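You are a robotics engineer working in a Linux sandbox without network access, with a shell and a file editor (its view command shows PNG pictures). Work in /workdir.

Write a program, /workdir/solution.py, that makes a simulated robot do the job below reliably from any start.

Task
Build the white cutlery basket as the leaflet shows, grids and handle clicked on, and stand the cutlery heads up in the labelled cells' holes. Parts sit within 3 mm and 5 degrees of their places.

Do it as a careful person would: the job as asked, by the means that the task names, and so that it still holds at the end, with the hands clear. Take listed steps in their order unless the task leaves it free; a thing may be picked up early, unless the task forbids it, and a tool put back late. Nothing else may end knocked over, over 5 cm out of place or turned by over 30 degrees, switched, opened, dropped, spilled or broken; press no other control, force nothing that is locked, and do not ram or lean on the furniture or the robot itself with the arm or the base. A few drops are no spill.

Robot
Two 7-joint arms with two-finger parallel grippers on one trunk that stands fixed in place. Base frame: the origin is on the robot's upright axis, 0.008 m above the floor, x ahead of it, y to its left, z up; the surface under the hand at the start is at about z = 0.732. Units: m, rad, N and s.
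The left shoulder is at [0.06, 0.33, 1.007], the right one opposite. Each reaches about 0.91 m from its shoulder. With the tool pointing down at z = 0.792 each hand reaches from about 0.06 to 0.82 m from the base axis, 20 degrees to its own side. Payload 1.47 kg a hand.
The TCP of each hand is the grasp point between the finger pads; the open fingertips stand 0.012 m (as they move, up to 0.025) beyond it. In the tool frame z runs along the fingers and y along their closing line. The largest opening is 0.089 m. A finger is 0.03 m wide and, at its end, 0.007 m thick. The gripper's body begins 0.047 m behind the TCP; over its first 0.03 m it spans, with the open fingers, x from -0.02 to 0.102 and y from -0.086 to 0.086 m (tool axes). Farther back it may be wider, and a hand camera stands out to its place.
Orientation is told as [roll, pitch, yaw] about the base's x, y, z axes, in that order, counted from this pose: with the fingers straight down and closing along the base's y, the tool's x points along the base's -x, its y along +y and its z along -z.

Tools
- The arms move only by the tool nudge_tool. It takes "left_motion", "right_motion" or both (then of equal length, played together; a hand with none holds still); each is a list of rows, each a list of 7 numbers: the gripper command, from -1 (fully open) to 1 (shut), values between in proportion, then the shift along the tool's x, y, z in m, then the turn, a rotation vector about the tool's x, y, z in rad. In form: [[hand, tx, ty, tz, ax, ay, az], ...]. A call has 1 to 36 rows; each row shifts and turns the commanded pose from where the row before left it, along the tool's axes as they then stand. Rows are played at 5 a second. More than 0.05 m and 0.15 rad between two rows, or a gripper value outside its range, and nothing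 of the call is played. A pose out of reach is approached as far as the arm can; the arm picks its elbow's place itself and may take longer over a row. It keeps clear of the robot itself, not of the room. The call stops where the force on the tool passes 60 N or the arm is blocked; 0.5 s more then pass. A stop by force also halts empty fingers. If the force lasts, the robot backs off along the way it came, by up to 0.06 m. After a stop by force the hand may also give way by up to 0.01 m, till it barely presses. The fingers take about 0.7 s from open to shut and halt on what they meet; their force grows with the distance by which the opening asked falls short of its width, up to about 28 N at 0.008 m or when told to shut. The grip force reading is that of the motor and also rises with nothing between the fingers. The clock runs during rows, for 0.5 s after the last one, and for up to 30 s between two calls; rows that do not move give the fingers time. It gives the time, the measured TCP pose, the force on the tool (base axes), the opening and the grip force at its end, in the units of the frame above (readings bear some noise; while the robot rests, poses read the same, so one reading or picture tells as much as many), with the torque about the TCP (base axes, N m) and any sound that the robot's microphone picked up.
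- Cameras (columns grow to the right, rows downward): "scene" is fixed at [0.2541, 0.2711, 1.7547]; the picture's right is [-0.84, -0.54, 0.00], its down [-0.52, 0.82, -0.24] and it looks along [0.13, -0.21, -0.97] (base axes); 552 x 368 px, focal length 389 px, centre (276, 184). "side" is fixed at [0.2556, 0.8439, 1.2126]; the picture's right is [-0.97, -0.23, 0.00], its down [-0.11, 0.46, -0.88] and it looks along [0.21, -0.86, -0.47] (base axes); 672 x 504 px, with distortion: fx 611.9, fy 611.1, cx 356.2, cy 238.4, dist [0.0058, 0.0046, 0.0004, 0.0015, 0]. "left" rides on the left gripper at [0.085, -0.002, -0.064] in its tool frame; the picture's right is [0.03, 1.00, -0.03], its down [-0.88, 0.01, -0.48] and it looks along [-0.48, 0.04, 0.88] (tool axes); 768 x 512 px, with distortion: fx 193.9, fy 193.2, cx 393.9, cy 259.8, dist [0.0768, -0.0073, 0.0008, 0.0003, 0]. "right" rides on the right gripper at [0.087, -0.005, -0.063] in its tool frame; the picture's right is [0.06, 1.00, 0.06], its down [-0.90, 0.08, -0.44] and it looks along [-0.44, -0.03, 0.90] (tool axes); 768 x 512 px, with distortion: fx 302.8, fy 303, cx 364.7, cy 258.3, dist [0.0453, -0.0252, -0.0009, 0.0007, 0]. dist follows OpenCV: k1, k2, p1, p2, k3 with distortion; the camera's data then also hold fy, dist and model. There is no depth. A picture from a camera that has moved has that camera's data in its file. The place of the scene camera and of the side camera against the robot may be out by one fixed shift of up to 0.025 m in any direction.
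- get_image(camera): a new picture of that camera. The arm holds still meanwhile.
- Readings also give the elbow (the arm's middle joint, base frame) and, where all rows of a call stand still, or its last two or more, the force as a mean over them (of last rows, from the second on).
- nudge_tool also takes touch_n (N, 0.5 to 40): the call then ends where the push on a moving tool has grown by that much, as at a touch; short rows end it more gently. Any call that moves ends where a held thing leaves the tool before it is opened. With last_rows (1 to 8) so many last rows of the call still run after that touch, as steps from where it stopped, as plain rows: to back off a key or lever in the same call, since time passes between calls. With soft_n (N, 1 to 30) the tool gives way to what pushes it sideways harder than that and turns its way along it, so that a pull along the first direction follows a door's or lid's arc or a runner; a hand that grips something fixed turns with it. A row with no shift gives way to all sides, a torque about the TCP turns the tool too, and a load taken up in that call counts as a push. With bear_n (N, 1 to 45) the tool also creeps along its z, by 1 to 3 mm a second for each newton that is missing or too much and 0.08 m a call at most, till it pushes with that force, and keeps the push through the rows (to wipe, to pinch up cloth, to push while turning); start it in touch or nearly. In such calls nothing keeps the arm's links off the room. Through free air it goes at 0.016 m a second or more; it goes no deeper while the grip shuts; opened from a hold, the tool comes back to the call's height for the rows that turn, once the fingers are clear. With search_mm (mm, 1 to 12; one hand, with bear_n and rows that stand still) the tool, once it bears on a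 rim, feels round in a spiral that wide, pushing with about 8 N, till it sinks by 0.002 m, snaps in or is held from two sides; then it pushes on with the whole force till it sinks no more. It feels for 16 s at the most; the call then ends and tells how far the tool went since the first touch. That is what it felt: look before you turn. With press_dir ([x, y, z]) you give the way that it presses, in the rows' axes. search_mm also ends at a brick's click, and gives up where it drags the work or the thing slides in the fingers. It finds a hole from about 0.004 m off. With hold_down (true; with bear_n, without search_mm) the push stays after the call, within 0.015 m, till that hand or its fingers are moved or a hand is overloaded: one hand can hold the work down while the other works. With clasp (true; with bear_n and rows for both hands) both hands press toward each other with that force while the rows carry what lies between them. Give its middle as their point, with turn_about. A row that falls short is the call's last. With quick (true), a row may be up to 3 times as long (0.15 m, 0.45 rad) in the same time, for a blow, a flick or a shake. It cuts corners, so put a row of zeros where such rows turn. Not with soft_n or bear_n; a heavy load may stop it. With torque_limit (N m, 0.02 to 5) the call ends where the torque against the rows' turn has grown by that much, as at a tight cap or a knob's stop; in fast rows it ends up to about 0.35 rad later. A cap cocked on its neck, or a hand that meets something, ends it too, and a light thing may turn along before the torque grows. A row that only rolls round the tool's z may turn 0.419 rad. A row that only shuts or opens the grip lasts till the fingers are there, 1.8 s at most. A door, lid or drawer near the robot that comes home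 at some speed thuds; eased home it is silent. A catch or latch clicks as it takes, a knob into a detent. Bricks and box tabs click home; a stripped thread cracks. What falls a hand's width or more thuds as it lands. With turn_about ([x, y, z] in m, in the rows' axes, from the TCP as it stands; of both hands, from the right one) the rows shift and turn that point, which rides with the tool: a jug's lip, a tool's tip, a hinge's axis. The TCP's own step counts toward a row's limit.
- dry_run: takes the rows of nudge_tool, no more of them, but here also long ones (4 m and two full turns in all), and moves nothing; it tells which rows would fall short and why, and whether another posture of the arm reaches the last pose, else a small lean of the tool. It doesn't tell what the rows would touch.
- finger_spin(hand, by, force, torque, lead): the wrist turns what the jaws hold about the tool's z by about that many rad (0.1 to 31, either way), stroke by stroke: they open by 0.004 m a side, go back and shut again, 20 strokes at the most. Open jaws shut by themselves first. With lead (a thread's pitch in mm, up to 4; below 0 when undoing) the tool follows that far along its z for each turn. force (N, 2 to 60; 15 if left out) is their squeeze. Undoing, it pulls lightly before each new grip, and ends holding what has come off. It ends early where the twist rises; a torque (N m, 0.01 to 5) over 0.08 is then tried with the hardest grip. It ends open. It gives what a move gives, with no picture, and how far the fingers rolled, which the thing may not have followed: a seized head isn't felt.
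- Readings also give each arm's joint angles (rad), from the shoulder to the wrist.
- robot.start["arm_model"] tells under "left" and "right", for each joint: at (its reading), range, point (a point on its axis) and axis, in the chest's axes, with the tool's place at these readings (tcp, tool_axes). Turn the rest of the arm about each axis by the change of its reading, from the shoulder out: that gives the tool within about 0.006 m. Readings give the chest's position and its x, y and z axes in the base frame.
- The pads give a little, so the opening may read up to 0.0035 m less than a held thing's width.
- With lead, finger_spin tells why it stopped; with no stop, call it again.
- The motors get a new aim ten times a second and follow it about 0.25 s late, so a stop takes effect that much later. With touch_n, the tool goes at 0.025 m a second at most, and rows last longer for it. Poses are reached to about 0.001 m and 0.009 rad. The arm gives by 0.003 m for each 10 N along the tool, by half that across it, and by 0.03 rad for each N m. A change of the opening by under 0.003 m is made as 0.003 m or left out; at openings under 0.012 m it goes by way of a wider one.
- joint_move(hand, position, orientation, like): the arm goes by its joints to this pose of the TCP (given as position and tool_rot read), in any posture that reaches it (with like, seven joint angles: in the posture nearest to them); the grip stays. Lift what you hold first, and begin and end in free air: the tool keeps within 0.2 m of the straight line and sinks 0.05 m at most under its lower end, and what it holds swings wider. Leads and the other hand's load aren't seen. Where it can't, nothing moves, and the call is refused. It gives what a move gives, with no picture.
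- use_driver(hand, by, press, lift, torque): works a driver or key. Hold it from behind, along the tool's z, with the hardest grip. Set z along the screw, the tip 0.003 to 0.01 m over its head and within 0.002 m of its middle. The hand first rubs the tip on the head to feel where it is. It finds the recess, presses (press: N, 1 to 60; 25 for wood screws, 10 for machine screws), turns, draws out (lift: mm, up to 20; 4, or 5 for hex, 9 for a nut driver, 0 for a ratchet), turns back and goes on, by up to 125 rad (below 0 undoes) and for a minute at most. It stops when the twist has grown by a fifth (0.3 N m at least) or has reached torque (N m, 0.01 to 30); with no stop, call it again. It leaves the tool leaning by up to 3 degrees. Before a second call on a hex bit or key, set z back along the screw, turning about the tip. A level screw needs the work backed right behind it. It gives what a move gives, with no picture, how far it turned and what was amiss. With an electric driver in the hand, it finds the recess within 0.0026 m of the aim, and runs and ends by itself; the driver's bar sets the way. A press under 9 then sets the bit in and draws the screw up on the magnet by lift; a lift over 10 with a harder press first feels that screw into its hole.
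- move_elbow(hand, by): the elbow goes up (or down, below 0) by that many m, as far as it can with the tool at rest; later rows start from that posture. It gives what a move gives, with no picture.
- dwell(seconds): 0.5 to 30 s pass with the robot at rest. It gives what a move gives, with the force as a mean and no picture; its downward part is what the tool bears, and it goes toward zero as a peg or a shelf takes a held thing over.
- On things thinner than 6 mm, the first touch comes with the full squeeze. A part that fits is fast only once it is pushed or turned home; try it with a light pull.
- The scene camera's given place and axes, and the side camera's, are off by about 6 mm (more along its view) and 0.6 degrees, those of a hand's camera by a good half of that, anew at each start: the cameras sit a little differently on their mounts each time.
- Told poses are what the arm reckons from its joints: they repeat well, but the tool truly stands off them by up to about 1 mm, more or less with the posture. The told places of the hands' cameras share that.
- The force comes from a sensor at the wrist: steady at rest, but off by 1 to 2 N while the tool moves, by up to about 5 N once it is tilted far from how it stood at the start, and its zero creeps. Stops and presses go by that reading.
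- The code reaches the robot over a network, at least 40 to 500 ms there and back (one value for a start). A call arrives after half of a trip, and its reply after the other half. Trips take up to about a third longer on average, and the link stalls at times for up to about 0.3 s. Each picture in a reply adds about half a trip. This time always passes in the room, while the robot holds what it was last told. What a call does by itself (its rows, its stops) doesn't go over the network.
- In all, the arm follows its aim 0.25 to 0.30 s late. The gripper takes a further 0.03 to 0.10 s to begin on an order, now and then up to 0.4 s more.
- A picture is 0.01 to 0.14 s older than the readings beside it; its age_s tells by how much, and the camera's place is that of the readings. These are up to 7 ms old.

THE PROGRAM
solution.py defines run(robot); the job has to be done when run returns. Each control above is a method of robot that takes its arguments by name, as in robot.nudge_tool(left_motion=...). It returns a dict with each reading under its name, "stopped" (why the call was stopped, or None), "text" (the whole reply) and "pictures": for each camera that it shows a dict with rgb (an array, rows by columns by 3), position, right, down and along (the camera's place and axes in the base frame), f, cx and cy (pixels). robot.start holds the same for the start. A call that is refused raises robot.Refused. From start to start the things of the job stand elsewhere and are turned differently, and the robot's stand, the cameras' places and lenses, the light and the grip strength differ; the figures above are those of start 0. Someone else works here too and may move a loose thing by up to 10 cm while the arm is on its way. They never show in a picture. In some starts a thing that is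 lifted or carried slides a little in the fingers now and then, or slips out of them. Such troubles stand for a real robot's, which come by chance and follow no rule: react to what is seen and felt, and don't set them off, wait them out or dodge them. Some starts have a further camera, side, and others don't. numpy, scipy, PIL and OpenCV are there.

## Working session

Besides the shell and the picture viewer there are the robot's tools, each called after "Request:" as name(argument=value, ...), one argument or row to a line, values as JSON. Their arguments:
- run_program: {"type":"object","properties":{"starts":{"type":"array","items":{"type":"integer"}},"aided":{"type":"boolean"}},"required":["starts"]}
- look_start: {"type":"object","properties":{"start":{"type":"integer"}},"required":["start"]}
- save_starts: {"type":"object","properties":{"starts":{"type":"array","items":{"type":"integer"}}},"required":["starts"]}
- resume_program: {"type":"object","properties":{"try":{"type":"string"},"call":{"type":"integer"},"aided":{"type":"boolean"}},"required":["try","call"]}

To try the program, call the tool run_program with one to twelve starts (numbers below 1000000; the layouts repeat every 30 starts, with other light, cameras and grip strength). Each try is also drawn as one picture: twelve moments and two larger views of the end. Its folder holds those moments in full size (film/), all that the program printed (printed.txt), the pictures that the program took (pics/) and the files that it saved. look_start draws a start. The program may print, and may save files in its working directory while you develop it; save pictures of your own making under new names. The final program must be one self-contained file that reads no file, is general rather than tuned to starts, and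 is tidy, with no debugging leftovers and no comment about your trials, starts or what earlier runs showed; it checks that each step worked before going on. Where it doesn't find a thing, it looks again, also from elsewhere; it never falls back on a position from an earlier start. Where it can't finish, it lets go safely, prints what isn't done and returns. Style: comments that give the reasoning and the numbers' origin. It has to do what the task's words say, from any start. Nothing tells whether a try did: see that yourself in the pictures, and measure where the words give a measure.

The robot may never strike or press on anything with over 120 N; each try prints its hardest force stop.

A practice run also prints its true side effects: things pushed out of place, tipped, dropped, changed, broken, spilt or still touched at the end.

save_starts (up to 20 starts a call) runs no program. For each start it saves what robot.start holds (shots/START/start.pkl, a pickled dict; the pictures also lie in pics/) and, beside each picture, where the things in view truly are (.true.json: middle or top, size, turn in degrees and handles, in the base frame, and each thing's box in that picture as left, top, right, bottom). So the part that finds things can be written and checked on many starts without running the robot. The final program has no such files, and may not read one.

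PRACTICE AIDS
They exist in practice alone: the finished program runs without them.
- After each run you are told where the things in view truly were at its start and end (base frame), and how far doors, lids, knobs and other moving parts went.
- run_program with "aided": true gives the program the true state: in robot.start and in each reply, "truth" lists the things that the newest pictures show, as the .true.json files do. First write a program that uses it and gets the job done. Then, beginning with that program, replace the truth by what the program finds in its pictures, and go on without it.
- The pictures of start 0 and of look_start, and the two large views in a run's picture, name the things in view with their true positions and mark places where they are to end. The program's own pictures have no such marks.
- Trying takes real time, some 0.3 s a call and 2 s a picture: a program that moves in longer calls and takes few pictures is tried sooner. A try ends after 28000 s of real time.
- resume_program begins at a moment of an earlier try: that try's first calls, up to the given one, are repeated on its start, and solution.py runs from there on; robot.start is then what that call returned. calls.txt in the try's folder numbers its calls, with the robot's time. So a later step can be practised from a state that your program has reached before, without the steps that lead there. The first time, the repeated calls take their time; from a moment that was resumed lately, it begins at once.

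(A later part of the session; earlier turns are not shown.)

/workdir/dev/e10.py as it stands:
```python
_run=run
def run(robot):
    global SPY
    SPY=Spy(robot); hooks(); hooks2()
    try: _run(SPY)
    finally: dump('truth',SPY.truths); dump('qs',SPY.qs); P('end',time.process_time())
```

```bash
cd /workdir && cat src/g_arm.py
```

```text
# ----------------------------------------------------------------------------------------------
# Driving one arm
# ----------------------------------------------------------------------------------------------

ZERO_AXES = np.diag([-1.0, 1.0, -1.0])  # the tool's axes at roll = pitch = yaw = 0


class Arm:
    """One arm with its hand camera and the part that it holds (`held` is its pose in tool axes).

    Rows count from the commanded pose, not from the measured one, so that is kept in `aim`.
    """

    def __init__(self, robot, name):
        self.robot, self.name = robot, name
        self.linkage = Linkage(robot.start["arm_model"][name], np.array(robot.start["chest position"]))
        self.camera = Camera()
        self.part = self.held = self.width = None
        self.heard_snap = self.parking = False
        self._note(robot.start)
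        self.aim, self.asked_gap = self.tool, self.gap
        self.mount = inv(self.tool) @ told_place(robot.start["pictures"][name])

    def _note(self, reply):
        def reading(key):
            return np.array(reply[f"{self.name}_{key}"], float)

        axes = Rotation.from_euler("xyz", reading("tool_rot")).as_matrix() @ ZERO_AXES
        self.tool, self.joints = pose(reading("position"), axes), reading("joint angles")
        self.force, self.gap = reading("ft_force"), float(reading("finger_gap"))
        self.heard_snap |= any(sound in str(reply.get("heard")) for sound in ("snap", "click"))
        if self.part:
            self.part.T = self.tool @ self.held

    def _check_load(self):
        # The pads give by under 1 mm on these parts; on nothing, they go on shutting.
        if self.part and self.gap < self.width - 0.0025:
            name, self.part = self.part.kind.name, None
            raise Trouble(f"the {name} left the {self.name} hand")

    def bodies(self, T=None):
        """The hand and its load as (shape, pose) pairs, with the tool at T or where it is."""
        T = self.tool if T is None else T
        return [(hand_shape(self.gap), T), *(self.part.bodies(T @ self.held) if self.part else ())]

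    def move(self, *path, speed=0.2, **options):
        """Go along straight lines through the poses; False if the call was stopped.

        Rows are played at 5 a second; the speed also holds for the wrist, 0.3 m behind the TCP.
        Two still rows at the end give a mean force.
        """
        poses = []
        for A, B in zip([self.aim, *path], path):
            distance, angle = apart(A, B)
            count = max(1, int(np.ceil(max(distance, 0.3 * angle) * 5 / speed)))
            poses += [between(A, B, (i + 1) / count) for i in range(count)]
        poses += 2 * poses[-1:]
        return all(self._play(poses[first:first + 36], options) for first in range(0, len(poses), 36))

    def _play(self, poses, options):
        """One call. The robot takes rows to four decimals, so each row makes up for the rounding so far."""
        command, rows, aims = float(np.clip(1 - 2 * self.asked_gap / WIDEST, -1, 1)), [], [self.aim]
        for T in poses:
            step = inv(aims[-1]) @ T
            rows.append(np.round([*step[:3, 3], *rotvec(step)], 4).tolist())
            aims.append(aims[-1] @ nudged(rows[-1]))
        reply = self.robot.nudge_tool(**{f"{self.name}_motion": [[command, *row] for row in rows]}, **options)
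        self._note(reply)
        self.aim = self.tool if reply["stopped"] else aims[-1]
        if "on the row's line" in (reply["stopped"] or ""):
            self.aim = min((between(A, B, s) for A, B in itertools.pairwise(aims) for s in np.linspace(0, 1, 21)),
                           key=lambda T: apart(T, self.tool) @ np.array([1, 0.1]))
        self._check_load()
        return not reply["stopped"]

    def feel(self, *path, force=4.0, speed=0.025):
        """Move until a touch; the force reading is off by up to 2 N on the way."""
        return self.move(*path, speed=speed, touch_n=force)

    def press(self, point, lowest, free):
        """Push the point (in tool axes) down till a snap is heard; False if none was.

        `free` is the force reading before the touch. At long reach the arm gives by up to 1 mm a
        newton, partly sideways, which would tip the basket. So each step steers the point back over
        its place and yields to the side force.
        """
        start = apply(self.tool, point)
        for _ in range(20):
            here, push = apply(self.tool, point), self.force - free
            if self.heard_snap or here[2] < lowest or push[2] > 25:
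                break
            aside = (start - here + 0.15 * MM * push) * [1, 1, 0]
            self.move(pose(aside - 3 * MM * EZ) @ self.aim, speed=0.015)
        # Push fits take up to 42 N. An arm left pushing that hard counts as blocked, so the rest is
        # done in strokes that come back within the call.
        give = (self.aim - self.tool)[:3, 3] / max(push[2], 25)
        for force in (35, 42, 50, 56):
            if not self.heard_snap and apply(self.tool, point)[2] > lowest and (self.force - free)[2] > 15:
                self.move(*3 * [pose(give * (force - push[2])) @ self.aim], self.aim, speed=0.02)
        self.move(self.tool, speed=0.03)
        return self.heard_snap

    def set_gap(self, gap):
        if gap != self.asked_gap:
            self.asked_gap = gap
            self.move(self.aim, self.aim)

    def swing(self, T, joints, splits=3):
        """Go to T by the joints, ending in this posture; False if the robot finds no way.

        The robot leaves a way that bows out by 0.2 m or sags by 0.05 m for one of its own, and with
        a load it refuses long ones. Such ways are taken in halves.
        """
        halfway = (self.joints + joints) / 2
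        middle = self.linkage.forward(halfway)[0][0]
        bow, sag = apart(middle, between(self.tool, T, 0.5))[0], min(self.tool[2, 3], T[2, 3]) - middle[2, 3]
        if not splits or bow < 0.13 and sag < 0.03:
            with contextlib.suppress(self.robot.Refused):
                return self._joint_move(T, joints)
        return splits > 0 and self.swing(middle, halfway, splits - 1) and self.swing(T, joints, splits - 1)

    def _joint_move(self, T, joints):
        with warnings.catch_warnings(action="ignore"):  # a level tool has no unique angles; any will do
            angles = Rotation.from_matrix(T[:3, :3] @ ZERO_AXES).as_euler("xyz")
        reply = self.robot.joint_move(hand=self.name, position=T[:3, 3].tolist(),
                                      orientation=angles.tolist(), like=joints.tolist())
        self._note(self.robot.dwell(seconds=0.5))
        self.aim = self.tool if reply["stopped"] else T
        self._check_load()
        return not reply["stopped"]
```

```bash
cd /workdir; wc -l src/*; cat dev/mk.sh dev/fin.sh
```

```text
   124 src/a_base.py
    61 src/b_kin.py
   356 src/c_shapes.py
   229 src/d_view.py
    98 src/e_basket.py
   312 src/f_scene.py
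   132 src/g_arm.py
   236 src/h_rig.py
   148 src/i_plan.py
   220 src/j_fit.py
   352 src/k_job.py
  2268 total
cat src/*.py dev/spy.py dev/e10.py > solution.py && python3 -c "import solution" && rm -rf __pycache__
cat src/*.py > solution.py && python3 -c "import solution" && rm -rf __pycache__ && wc solution.py
```

```bash
cd /workdir && cat src/a_base.py src/b_kin.py src/h_rig.py
```

```text
"""Builds the cutlery basket and stands the cutlery in it.

The leaflet's order is: two dividers, three grids, the handle, then forks, spoons and teaspoons.

1. Both hand cameras survey the board. The basket's rim gives its pose, the size of the kit and the
   cameras' true seats; the parts are found by their colours and measured by their outlines.
2. For each place in turn, the hand and the grip are chosen that can take a part there without
   touching anything else. The part is looked at again as the hand comes down, in case it was moved.
3. Over its place, the part is measured against the basket, with the other hand's camera watching from
   the side, and then felt in. Grids and handle are pressed till they click, and cutlery is stood
   upright with its head along the basket.
4. Each step is checked by sight, touch or sound. A part that is lost is sought anew and tried again.

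Lengths are in m and angles in rad, except in the models, which are given in mm.
"""

import collections
import contextlib
import copy
import functools
import itertools
import warnings

import cv2
import numpy as np
from numpy.linalg import inv
from scipy.spatial.transform import Rotation

MM = 0.001
EX, EY, EZ = np.eye(3)


class Trouble(Exception):
    """A step did not work; the message says what was seen or felt."""


# ----------------------------------------------------------------------------------------------
# Poses (4 x 4 matrices)
# ----------------------------------------------------------------------------------------------

def rot(vector):
    """Rotation matrix (or a stack of them) of a rotation vector."""
    return Rotation.from_rotvec(vector).as_matrix()


def rotvec(matrix):
    return Rotation.from_matrix(matrix[..., :3, :3]).as_rotvec()


def pose(place=(0, 0, 0), axes=np.eye(3)):
    T = np.eye(4)
    T[:3, :3], T[:3, 3] = axes, place
    return T


def shift(x=0.0, y=0.0, z=0.0):
    return pose((x, y, z))


def raised(T, height):
    return shift(z=height) @ T


def turn(axis, angle):
    return pose(axes=rot(np.asarray(axis) * angle))


def apply(T, points):
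    return np.asarray(points, float) @ T[:3, :3].T + T[:3, 3]


def norm(v):
    return np.linalg.norm(v, axis=-1)


def unit(v):
    return v / np.maximum(norm(v), 1e-12)[..., None]


def apart(A, B):
    """Distance and angle between two poses."""
    return norm(A[:3, 3] - B[:3, 3]), norm(rotvec(inv(A) @ B))


def between(A, B, share):
    """The pose that lies this share of the straight way from A to B."""
    return pose(A[:3, 3] + share * (B[:3, 3] - A[:3, 3]), A[:3, :3] @ rot(share * rotvec(inv(A) @ B)))


def nudged(x):
    """The small move with the shift x[:3] and the turn x[3:6]."""
    return pose(x[:3], rot(x[3:6]))


def about(point, T):
    """The move T, with its turn made about this point."""
    return pose(point) @ T @ pose(-np.asarray(point))


def ramp(value, zero, one):
    return np.clip((value - zero) / (one - zero), 0, 1)


def lattice(*axes):
    return np.stack(np.meshgrid(*axes, indexing="ij"), -1).reshape(-1, len(axes))


def in_batches(function, *arrays):
    """Apply a function to long arrays piece by piece, to save memory."""
    return np.concatenate([function(*batch) for batch in zip(*(np.array_split(array, 40) for array in arrays))])


def wrap(angle):
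    return (angle + np.pi) % (2 * np.pi) - np.pi


def hand_pose(place, heading=0.0, lean=0.0):
    """Fingers down, the camera on the side that `heading` points to, the fingers leant that way.

    With heading 0 the camera is on the far side, which puts the last joint mid-range.
    """
    return pose(place, rot(EZ * heading) @ rot(EX * np.pi) @ rot(EY * lean))


# ----------------------------------------------------------------------------------------------
# Arm geometry
# ----------------------------------------------------------------------------------------------

class Linkage:
    """One arm's joints (axes z y z y z y z when all read zero), with a closed-form inverse."""

    def __init__(self, model, chest):
        T, points, axes = np.eye(4), [], []
        for axis, point, angle in zip(model["axis"], model["point"], model["at"]):
            axes.append(T[:3, :3] @ axis)
            points.append(apply(T, point))
            T = T @ about(point, turn(unit(np.array(axis)), -angle))
        self.shoulder = points[1] + chest
        self.upper, self.fore = points[3] - points[1], points[5] - points[3]
        self.wrist = apply(T, model["tcp"]) - points[5]
        self.sign = np.round(np.sum(axes, axis=1))
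        self.low, self.high = np.array(model["range"]).T

    def forward(self, q):
        """For rows of joint angles: tool poses, and balls (points, radii) that wrap the links."""
        q = np.atleast_2d(q) * self.sign
        frames = list(itertools.accumulate(
            (rot(q[:, [i]] * (EY if i % 2 else EZ)) for i in range(7)), np.matmul))
        elbow = self.shoulder + frames[2] @ self.upper
        wrist = elbow + frames[3] @ self.fore
        tool = np.tile(np.eye(4), (len(q), 1, 1))
        tool[:, :3, :3], tool[:, :3, 3] = frames[6] @ rot(EZ * np.pi), wrist + frames[5] @ self.wrist
        # The forearm starts about 0.1 m to the right of the elbow and curves in toward the wrist.
        balls = [elbow, elbow + frames[3] @ [0, -0.1, 0], elbow + frames[3] @ [-0.06, -0.09, 0.12],
                 wrist - frames[3] @ [0, 0, 0.11], wrist, wrist + frames[4] @ [0, 0.06, 0],
                 tool[:, :3, 3] - 0.25 * tool[:, :3, 2], tool[:, :3, 3] - 0.17 * tool[:, :3, 2]]
        return tool, np.stack(balls, 1), np.array([0.06, 0.05, 0.04, 0.05, 0.05, 0.045, 0.05, 0.045])

    def inverse(self, T, margin=0.12):
        """All postures that reach T, this far inside the joint limits; the last joint is swept."""
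        q7 = np.tile(np.arange(-3.0, 3.0, 0.02), 2)
        branch = np.repeat([1, -1], len(q7) // 2)
        hand = T[:3, :3] @ rot(-(q7 + np.pi)[:, None] * EZ)
        reach = T[:3, 3] - hand @ self.wrist - self.shoulder
        a, b = norm(self.upper), norm(self.fore)
        bend = np.arccos(np.clip((norm(reach) ** 2 - a * a - b * b) / (2 * a * b), -1, 1))
        q4 = bend + np.arctan2(self.upper[0], self.upper[2]) - np.arctan2(self.fore[0], self.fore[2])
        knee = rot(q4[:, None] * EY)
        # Swing the bent arm onto the wrist, then about that line till joints 5 and 6 are square.
        own, line = unit(self.upper + knee @ self.fore), unit(reach)
        swing = rot(unit(np.cross(own, line)) * np.arccos(np.clip(np.sum(own * line, 1), -1, 1))[:, None])
        fore, pin = (swing @ knee)[:, :, 2], hand[:, :, 1]
        c = np.sum(fore * line, 1) * np.sum(pin * line, 1)
        u, v = np.sum(fore * pin, 1) - c, np.sum(np.cross(line, fore) * pin, 1)
        ratio = -c / np.maximum(np.hypot(u, v), 1e-9)
        upper = rot(line * (np.arctan2(v, u) + branch * np.arccos(np.clip(ratio, -1, 1)))[:, None]) @ swing
        rest = (upper @ knee).transpose(0, 2, 1) @ hand
        q = np.stack([np.arctan2(upper[:, 1, 2], upper[:, 0, 2]), np.arccos(np.clip(upper[:, 2, 2], -1, 1)),
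                      np.arctan2(upper[:, 2, 1], -upper[:, 2, 0]), q4,
                      np.arctan2(-rest[:, 0, 1], rest[:, 1, 1]), np.arctan2(-rest[:, 2, 0], rest[:, 2, 2]), q7], 1)
        q = q[(abs(ratio) <= 1) & (bend > 2 * margin)]
        twin = q.copy()
        twin[:, :3] = wrap(q[:, :3] * [1, -1, 1] + [np.pi, 0, np.pi])
        q = np.vstack([q, twin]) * self.sign
        return q[np.all((q > self.low + margin) & (q < self.high - margin), axis=1)]


# ----------------------------------------------------------------------------------------------
# Moving both arms among the things
# ----------------------------------------------------------------------------------------------

TRAVEL_HEIGHT = 0.115  # over the board: above any loose part, wherever it may have been put
SIGHT_LEAN = 0.305     # the cameras' freest line of sight is this far from the fingers' direction

Stance = collections.namedtuple("Stance", "T joints cost")


def cheapest(options, complete):
    """The best of (cost, option) pairs. complete(option) is slow and gives None or (more cost, result)."""
    best_cost, best, in_vain = np.inf, None, 0
    for cost, option in sorted(options, key=lambda pair: pair[0]):
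        if cost >= best_cost - 0.3 - 0.03 * in_vain:  # the longer the search, the more it has to promise
            break
        found, in_vain = complete(option), in_vain + 1
        if found and cost + found[0] < best_cost:
            best_cost, best, in_vain = cost + found[0], found[1], 0
    return best


def is_cramped(T):
    """Joint moves are refused that bring the wrist, 0.3 m behind the TCP, near the mast or a shoulder."""
    return apply(T, -0.3 * EZ)[0] < 0.21


class Space:
    """Clearance from the room, from (shape, pose) pairs and from arms given as (arm, joints)."""

    def __init__(self, scene, bodies, arms=()):
        self.scene, self.back = scene, scene and scene.free_depth()
        self.points = np.vstack([np.full((1, 3), 9.0)] + [apply(T, shape.skin) for shape, T in bodies])
        self.radii = np.zeros(len(self.points))
        for arm, joints in arms:
            _, balls, radii = arm.linkage.forward(joints)
            self.points, self.radii = np.vstack([self.points, balls[0]]), np.append(self.radii, radii)

    def room(self, points):
        """Distance from the top, the wall beyond the table's right end and the leaflet behind the board."""
        if not self.scene:
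            return points[..., 1] + 0.49
        x, y, z = np.moveaxis(apply(inv(self.scene.basket), points), -1, 0)
        leaflet = np.maximum(0.8 * (self.back + 0.72 * z - x), np.maximum(abs(y) - 0.3, z - 0.27))
        return np.minimum(self.scene.over_top(points), np.minimum(y + 0.63, leaflet))

    def apart_from(self, bodies):
        """The bodies' distance from the things, up to 0.1 m."""
        gaps = []
        for shape, T in bodies:
            points = apply(inv(T), self.points)
            near = np.all((points > shape.skin.min(0) - 0.1) & (points < shape.skin.max(0) + 0.1), axis=1)
            gaps.append(np.min(shape.distance(points[near]) - self.radii[near], initial=0.1))
        return min(gaps)

    def gap(self, bodies):
        return min(self.apart_from(bodies), *(self.room(apply(T, shape.skin)).min() for shape, T in bodies))

    def link_gap(self, arm, joints):
        _, (balls,), radii = arm.linkage.forward(joints)
        return min((norm(balls[:, None] - self.points) - self.radii - radii[:, None]).min(),
                   (self.room(balls) - radii).min())

    def stance(self, arm, T, near=None):
        """The best free posture that reaches T, or the one that follows on from `near`; else None."""
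        linkage = arm.linkage
        q = linkage.inverse(T)
        if not len(q):
            return None
        _, balls, radii = linkage.forward(q)
        room = (self.room(balls) - radii).min(1)
        slack = np.minimum(q - linkage.low, linkage.high - q).min(1)
        # Best is an untwisted arm with its elbow up and bent, off the trunk, the wall and its joint limits.
        x, y, z = balls[:, 0].T
        cost = (0.5 * abs(q[:, 2]) + 5 * (q[:, 5] < 0) + 2 * (abs(q[:, 0]) > 2)
                + 2 * ramp(z - linkage.shoulder[2], 0.1, -0.05) + 2 * ramp(q[:, 3], 1.15, 0.6)
                + 5 * ((x < 0) & (abs(y) < 0.21)) + 2 * ramp(room, 0.05, 0) + 2 * ramp(slack, 0.35, 0.1))
        order = cost + 0.15 * norm(q - arm.joints) if near is None else norm(q - near) + 0.3 * cost
        for i in np.argsort(order + 99 * (room < 0.005))[:40:8]:
            if self.link_gap(arm, q[i]) > 0.005 and (near is None or abs(q[i] - near).max() < 0.9):
                return Stance(T, q[i], cost[i])
        return None


class Rig:
    """Both arms. Long ways go by the joints, so that the elbows' places are chosen here."""

    def __init__(self, robot):
        self.left, self.right = self.arms = Arm(robot, "left"), Arm(robot, "right")
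        self.scene = None

    def other(self, arm):
        return self.right if arm is self.left else self.left

    def space(self, arm):
        other = self.other(arm)
        things = self.scene.bodies(arm.part) if self.scene else []
        return Space(self.scene, things + other.bodies(), [(other, other.joints)])

    def height(self, arm, T):
        """How high the lowest point of the hand and its load would be over the board."""
        lowest = min(apply(place, shape.skin)[:, 2].min() for shape, place in arm.bodies(T))
        return lowest - self.scene.basket[2, 3] if self.scene else np.inf

    def picture(self, arm):
        picture = arm.robot.get_image(camera=arm.name)["pictures"][arm.name]
        return View(picture, arm.camera, arm.tool, [(hand_shape(a.gap, 2.0, a is not arm), a.tool) for a in self.arms])

    def _ways_out(self, arm, stance, space):
        """Stances in free air that a straight line joins to this one, with their distances."""
        T, ways = stance.T, []
        up = EZ * max(0.0, TRAVEL_HEIGHT - self.height(arm, T))
        home, tight = unit((arm.linkage.shoulder - T[:3, 3]) * [1, 1, 0]), space.gap(arm.bodies(T))
        steps = [0 * EZ] + [d * way for d in (0.04, 0.09, 0.16) for way in (-T[:3, 2], EZ, unit(EZ + home), home)]
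        for step in np.unique(np.round(steps, 2), axis=0):
            out = pose(up + step) @ T
            shares = np.linspace(1, 0, int(norm(up + step) / 0.015) + 1, endpoint=False)
            if all(space.gap(arm.bodies(between(T, out, s))) > min(tight - MM, 0.003 + 0.01 * s) for s in shares):
                way = space.stance(arm, out, stance.joints)
                if way:
                    ways.append(way._replace(cost=norm(step) + 0.02 * way.cost + is_cramped(out)))
        return ways

    def _swing_is_free(self, arm, start, end, space):
        q = np.linspace(start, end, int(abs(end - start).max() / 0.07) + 3)
        return all(self.height(arm, T) > TRAVEL_HEIGHT - 0.008 and space.gap(arm.bodies(T)) > 0.01
                   and space.link_gap(arm, joints) > 0 for T, joints in zip(arm.linkage.forward(q)[0][1:], q[1:]))

    def _over_basket(self, arm, start, end):
        """How far a swing carries the load over the basket or behind it."""
        if not arm.part:
            return 0.0
        tools = arm.linkage.forward(np.linspace(start.joints, end.joints, 20))[0]
        places = (inv(self.scene.basket) @ tools @ arm.held @ pose(arm.part.kind.middle))[:, :2, 3]
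        return norm(np.diff(places, axis=0)) @ ((places[1:, 0] > -0.06) & (abs(places[1:, 1]) < 0.16))

    def _routes(self, arm, stance, refused):
        """Stances with free swings between them: direct ones, and as a last resort with a turning point.

        Loads go along the basket's front where they can: no finger could fetch a part out of a cell.
        """
        space, linkage, random = self.space(arm), arm.linkage, np.random.default_rng(0)
        ends = [end for end in self._ways_out(arm, stance, space) if all(apart(end.T, T)[0] > MM for T in refused)]
        pairs = sorted(itertools.product(self._ways_out(arm, Stance(arm.aim, arm.joints, 0), space), ends),
                       key=lambda pair: pair[0].cost + pair[1].cost + 2 * self._over_basket(arm, *pair))
        yield from (pair for pair in pairs if self._swing_is_free(arm, pair[0].joints, pair[1].joints, space))
        if not any(map(self.is_parked, self.arms)):
            return
        for (start, end), spread in zip(itertools.cycle(pairs), np.linspace(0.2, 0.8, 600)):
            via = np.clip(random.normal((start.joints + end.joints) / 2, spread), linkage.low + 0.3, linkage.high - 0.3)
            if all(self._swing_is_free(arm, via, joints, space) for joints in (start.joints, end.joints)):
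                yield start, Stance(linkage.forward(via)[0][0], via, 0), end

    def travel_over(self, arm, stance, has_right_of_way=True):
        """Swing to free air next to the stance, from where a straight line leads to it."""
        refused = []
        while len(refused) < 4 and (route := next(self._routes(arm, stance, refused), None)):
            start, *stops = route
            if apart(arm.aim, start.T)[0] > MM and not arm.move(start.T):
                raise Trouble(f"the {arm.name} hand was stopped on its way up")
            if all(arm.swing(stop.T, stop.joints) for stop in stops):
                return
            refused.append(stops[-1].T)
        if not has_right_of_way or self.is_parked(self.other(arm)):
            raise Trouble(f"no free way for the {arm.name} hand")
        self.park(self.other(arm))
        self.travel_over(arm, stance)

    def make_room(self, arm, stance, T, gap):
        """Park the other arm if it is near this hand's way from the stance to T."""
        other = self.other(arm)
        space = Space(None, other.bodies(), [(other, other.joints)])
        hands = [(hand_shape(gap), between(stance.T, T, share)) for share in (0, 0.5, 1)]
        if min(space.gap(hands), space.link_gap(arm, stance.joints)) < 0.02 and not self.is_parked(other):
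            self.park(other)

    def travel(self, arm, stance, has_right_of_way=True):
        self.travel_over(arm, stance, has_right_of_way)
        if apart(arm.aim, stance.T)[0] > MM and not arm.move(stance.T, speed=0.1):
            raise Trouble(f"the {arm.name} hand was stopped on its way in")

    @staticmethod
    def park_pose(arm):
        return hand_pose(arm.linkage.shoulder * [1, 0.9, 1] + [0.33, 0.05, 0.08], 0, SIGHT_LEAN)

    def is_parked(self, arm):
        return arm.parking or apart(arm.tool, self.park_pose(arm))[0] < 0.01

    def park(self, arm):
        stance = self.space(arm).stance(arm, self.park_pose(arm))
        if not stance:
            raise Trouble(f"no room to park the {arm.name} hand")
        arm.parking = True
        try:
            self.travel(arm, stance)
        finally:
            arm.parking = False

    def vantage(self, arm, points, azimuth, tilt, distance, space, blinds):
        """A stance from which the camera sees the points past the blinds, about as asked.

        The line of sight is tilted from straight down toward the azimuth, which is in the basket's axes.
        """
        def cost(aside, steeper, farther, heading):
            return abs(aside) + abs(steeper) + 2 * (farther - 1) + 0.3 * abs(heading)

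        def complete(option):
            aside, steeper, farther, heading = option
            swing = rot((tilt + steeper) * rot(EZ * (yaw + azimuth + aside)) @ -EY)
            eye = points.mean(0) + swing @ EZ * distance * farther
            axes = swing @ hand_pose(eye, heading, SIGHT_LEAN)[:3, :3]
            T = pose(eye - axes @ arm.mount[:3, 3], axes)
            if is_cramped(T) or self.height(arm, T) < TRAVEL_HEIGHT or space.gap(arm.bodies(T)) < 0.025:
                return None
            stance = space.stance(arm, T)
            hidden = np.any([s.hides(apply(inv(B), points), apply(inv(B), eye)) for s, B in blinds], axis=0)
            return stance and (0.3 * stance.cost + 3 * np.mean(hidden), stance)

        yaw = rotvec(self.scene.basket)[2]
        options = itertools.product((0, 0.25, -0.25, 0.5, -0.5, 0.9, -0.9), (0, 0.2, -0.2, 0.4, -0.4, 0.7),
                                    (1, 1.2, 1.5), (0, 0.7, -0.7, 1.5, -1.5))
        return cheapest(((cost(*option), option) for option in options), complete)

    def face(self, arm, points, sight):
        """Turn the camera on the points from about this (azimuth, tilt, distance); False if it can't be."""
        stance = self.vantage(arm, points, *sight, self.space(arm), self.other(arm).bodies())
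        with contextlib.suppress(Trouble):
            if stance:
                self.travel(arm, stance)
                return True
        return False

    def look(self, arm, points, sights):
        return [self.picture(arm) for sight in sights if self.face(arm, points, sight)]
```

```bash
cd /workdir && cat dev/spy.py dev/e10.py; grep -n "swing" src/*.py
```

```text
import pickle,time,os,sys,io,traceback
np.set_printoptions(suppress=True,precision=2,linewidth=200)
class Spy:
    def __init__(s,r): s.r=r; s.start=r.start; s.Refused=r.Refused; s.n=0; s.f=open('trace.txt','w'); s.clock=0; s.truth=None; s.truths=[]; s.qs=[]
    def __getattr__(s,name):
        if name.startswith('__'): raise AttributeError(name)
        def call(**k):
            s.n+=1
            try: o=getattr(s.r,name)(**k)
            except s.r.Refused as e: s.n-=1; P('REFUSED',name,k.get('hand'),str(e)[:150].replace('it found no way there; nothing moved',''),np.array(k.get('like',0)),np.array(k.get('position',0))); raise
            s.clock=o.get('clock',s.clock); s.truth=o.get('truth') or s.truth
            if o.get('truth'): s.truths.append((s.n,o['truth']))
            ex={a:str(v)[:220] for a,v in o.items() if not a.startswith(('left','right','chest','stopped in')) and a not in('text','pictures','truth','stops so far','clock','arm_model') and not (a.startswith('hardest') and not o.get('stopped')) and v and 'as was asked' not in str(v)}
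            if ex: P('!!',name,ex)
            if name=='joint_move':
                d=abs(np.array(o[k['hand']+'_joint angles'])-k['like']).max()
                if d>0.3: P('!! posture differs',np.array(k['like']),o[k['hand']+'_joint angles'])
            s.last=o
            if 'left_joint angles' in o: s.qs.append((s.n,name,k.get('hand') or ('left' if 'left_motion' in k else 'right' if 'right_motion' in k else None),o['left_joint angles'],o['right_joint angles'],k.get('like')))
            return o
        return call
def P(*a): print(SPY.n,'%.0fs'%SPY.clock,*[round(float(v),2) if isinstance(v,(float,np.floating)) else v for v in a],file=SPY.f,flush=True)
class Pk(pickle.Pickler):
    def persistent_id(s,o):
        if isinstance(o,Spy): return 'SPY'
        if isinstance(o,type) and globals().get(o.__name__) is o and o.__name__!='Rotation': return o.__name__
        if isinstance(o,np.ndarray) and o.ndim==3 and id(o) in PICS: return PICS[id(o)][0]
class Un(pickle.Unpickler):
    def persistent_load(s,p):
        if not p.endswith('.png'): return globals().get(p)
        a=cv2.imread(p)[...,::-1].astype(np.float32); PICS[id(a)]=(p,None); return a
PICS={}; GAPS=[]
def dump(name,o):
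    os.makedirs('st',exist_ok=True); Pk(open('st/%03d_%s.pkl'%(SPY.n,name),'wb')).dump(o)
def undump(f): return Un(open(f,'rb')).load()
def wrapm(cls,name,before=None,after=None):
    f=getattr(cls,name) if cls else globals()[name]
    def g(*a,**k):
        if before: before(*a,**k)
        t=time.process_time(); r=f(*a,**k)
        if after: after(r,time.process_time()-t,*a,**k)
        return r
    setattr(cls,name,g) if cls else globals().__setitem__(name,g)
def _pic(v,t,rig,arm):
    os.makedirs('im',exist_ok=True); v.n=SPY.n; v.hand=arm.name; f=os.path.abspath('im/%03d_%s.png'%(SPY.n,arm.name)); cv2.imwrite(f,v.rgb[...,::-1].astype('u1'),[cv2.IMWRITE_PNG_COMPRESSION,1]); PICS[id(v.rgb)]=(f,None)
def where(S,T): return '%s tilt%.0f yaw%.0f'%((apply(inv(S.basket),T[:3,3])*1000).round(1),np.degrees(np.arccos(np.clip(T[2,2],-1,1))),np.degrees(np.arctan2(-T[0,1],T[1,1])))
def hooks():
    wrapm(Rig,'picture',after=_pic)
    wrapm(None,'calibrate',lambda *a:dump('calib',a),lambda r,t,c,f,g:P('calib',len(c),len(f),r[0][:3,3]*1000,'k %.4f'%r[1],r[2],'cpu',t))
def pq(cn): return '/'.join('%d:%d'%(100*share(c),c[1]) for c in np.reshape(cn,(-1,2)) if c[1])
def hooks2():
    C=[]
    def fp(r,t,shape,T,*a): C.append((shape,T,r))
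    wrapm(None,'fit_pose',after=fp)
    wrapm(None,'plan_transfer',after=lambda p,t,rig,parts,*a:P('PLAN',*((p.pick.part.kind.name,p.arm.name,'cost',p.grip.cost,'at',where(rig.scene,p.pick.part.T),'open',p.pick.opening*1000,'to',where(rig.scene,rig.scene.basket@p.put.goal.place),'h',p.put.height*1000) if p else ('none',len(parts))),'cpu',t))
    def st(s):
        a=s.arm; D=inv(s.goal)@s.part.T; return '%s r%s F%s gap%.1f'%((D[:3,3]*1000).round(2),np.degrees(rotvec(D)).round(1),a.force.round(1),a.gap*1000)
    def g1(r,t,s):
        D=s.arm.held@s.grip.T; P('gauge',st(s),'slid',(D[:3,3]*1000).round(1),np.degrees(rotvec(D)).round(1),pq(max(C,key=lambda c:share(c[2][1]))[2][1]),len(C),'cpu',t)
    wrapm(Transfer,'gauge',lambda s:(C.clear(),globals().__setitem__('TR',s)),g1)
    def r0(S,views,*a,**k): S._b=S.basket; S._t=[v.told for v in views]; dump('reg',(S,views,globals().get('TR')))
    wrapm(Scene,'register',r0,lambda r,t,S,views,*a,**k:P(' reg',pq(r.reshape(len(views),-1,2).sum(1)),((S.basket-S._b)[:3,3]*1000).round(2),*[((v.told-T)[:3,3]*1000).round(1) for v,T in zip(views[:2],S._t)]))
    for n in ('steer','lower','insert','let_go'): wrapm(Transfer,n,after=lambda r,t,s,*a,n=n:P(' '+n,st(s),'' if r is None else r))
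    def f1(r,t,s): P('fetched gap %.1f/%.1f'%(s.arm.gap*1000,s.grip.width*1000),*['%s %s %s;'%(sh.colour[0],pq(c[-1]),((B-A)[:3,3]*1000).round(1) if len(c)>1 or i==0 else '') for i,(sh,A,(B,c)) in enumerate(C)])
    wrapm(Transfer,'fetch',lambda s:C.clear(),f1)
    def pw(r,t,s):
        if t>0.01: e=apply(inv(s.goal),(s.watcher.tool@s.watcher.mount)[:3,3]); P(' post',bool(s.post),(e*1000).round(),'cpu',t)
    wrapm(Transfer,'post_watcher',after=pw)
    wrapm(Rig,'park',lambda r,a:P(' park',a.name))
    def pr(a,point,lowest,free):
        a.L=[]; m=a.move
        def mv(*p,**k): r=m(*p,**k); a.L.append('%.1f%s%s'%((apply(a.tool,point)[2]-lowest)*1000,(a.force-free).round(),'*'*a.heard_snap)); return r
        a.move=mv
    wrapm(Arm,'press',pr,lambda r,t,a,*p:(P(' press',*a.L),vars(a).pop('move')))
    wrapm(Trouble,'__init__',lambda e,m:P('TROUBLE',m,*['%s %s;'%(sh.colour,pq(c)) for sh,A,(B,c) in C[-2:]]))
    wrapm(Scene,'search',lambda S,v,w:dump('search',(S,v,w)),lambda r,t,S,v,w:P('search',len(v),{k.name:n for k,n in w.items()},'->',len(S.parts),'cpu',t))
    wrapm(Job,'fill',lambda j,*s:dump('job',j))
    wrapm(Job,'square',after=lambda r,t,j,s:P('square',r,GAPS[-1:]))
    wrapm(Arm,'set_gap',after=lambda r,t,a,g:g==0 and GAPS.append(round(a.gap*1000,1)))
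    wrapm(Job,'push_home',after=lambda r,t,j,s:P('push_home',s.kind.name,r))
    def loc(r,t,j,s,*a):
        D=inv(j.scene.basket@s.place)@s.part.T; ts=[t for n,x in SPY.truths[-2:] for t in x if t['name'].split()[-1]==s.kind.name]; q=min(ts,key=lambda t:norm(np.array(t['centre'])-s.part.middle)) if ts else None
        P('locate',s.kind.name,((apply(D,EZ*s.kind.guided)-EZ*s.kind.guided)*1000).round(1),np.degrees(rotvec(D)).round(1),pq(max(C,key=lambda c:share(c[2][1]))[2][1]),q and ('true',q.get('tilt'),round((q['yaw']+180-np.degrees(rotvec(j.scene.basket)[2]))%180-90)),'cpu',t)
    wrapm(Job,'locate',lambda j,s,*a:(C.clear(),globals().__setitem__('TR',s)),loc)
    wrapm(None,'plan_drag',after=lambda r,t,*a:P('DRAG',*((r[0].name,r[1].T[:3,2],r[2]*1000) if r else ['none']),'cpu',t))
    wrapm(None,'plan_finish',after=lambda r,t,*a:P(' finish',*((r[0].name,r[1].cost,r[1].width*1000) if r else ['none']),'cpu',t))
_run=run
def run(robot):
    global SPY
    SPY=Spy(robot); hooks(); hooks2()
    try: _run(SPY)
    finally: dump('truth',SPY.truths); dump('qs',SPY.qs); P('end',time.process_time())
src/b_kin.py:47:        swing = rot(unit(np.cross(own, line)) * np.arccos(np.clip(np.sum(own * line, 1), -1, 1))[:, None])
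src/b_kin.py:48:        fore, pin = (swing @ knee)[:, :, 2], hand[:, :, 1]
src/b_kin.py:52:        upper = rot(line * (np.arctan2(v, u) + branch * np.arccos(np.clip(ratio, -1, 1)))[:, None]) @ swing
src/c_shapes.py:135:    """How far the fingertips stand beyond the TCP; they swing on an arc (found by touching a top)."""
src/g_arm.py:110:    def swing(self, T, joints, splits=3):
src/g_arm.py:122:        return splits > 0 and self.swing(middle, halfway, splits - 1) and self.swing(T, joints, splits - 1)
src/h_rig.py:126:    def _swing_is_free(self, arm, start, end, space):
src/h_rig.py:132:        """How far a swing carries the load over the basket or behind it."""
src/h_rig.py:140:        """Stances with free swings between them: direct ones, and as a last resort with a turning point.
src/h_rig.py:148:        yield from (pair for pair in pairs if self._swing_is_free(arm, pair[0].joints, pair[1].joints, space))
src/h_rig.py:153:            if all(self._swing_is_free(arm, via, joints, space) for joints in (start.joints, end.joints)):
src/h_rig.py:163:            if all(arm.swing(stop.T, stop.joints) for stop in stops):
src/h_rig.py:211:            swing = rot((tilt + steeper) * rot(EZ * (yaw + azimuth + aside)) @ -EY)
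src/h_rig.py:212:            eye = points.mean(0) + swing @ EZ * distance * farther
src/h_rig.py:213:            axes = swing @ hand_pose(eye, heading, SIGHT_LEAN)[:3, :3]
src/k_job.py:45:                    arm.swing(T, stance.joints)
```

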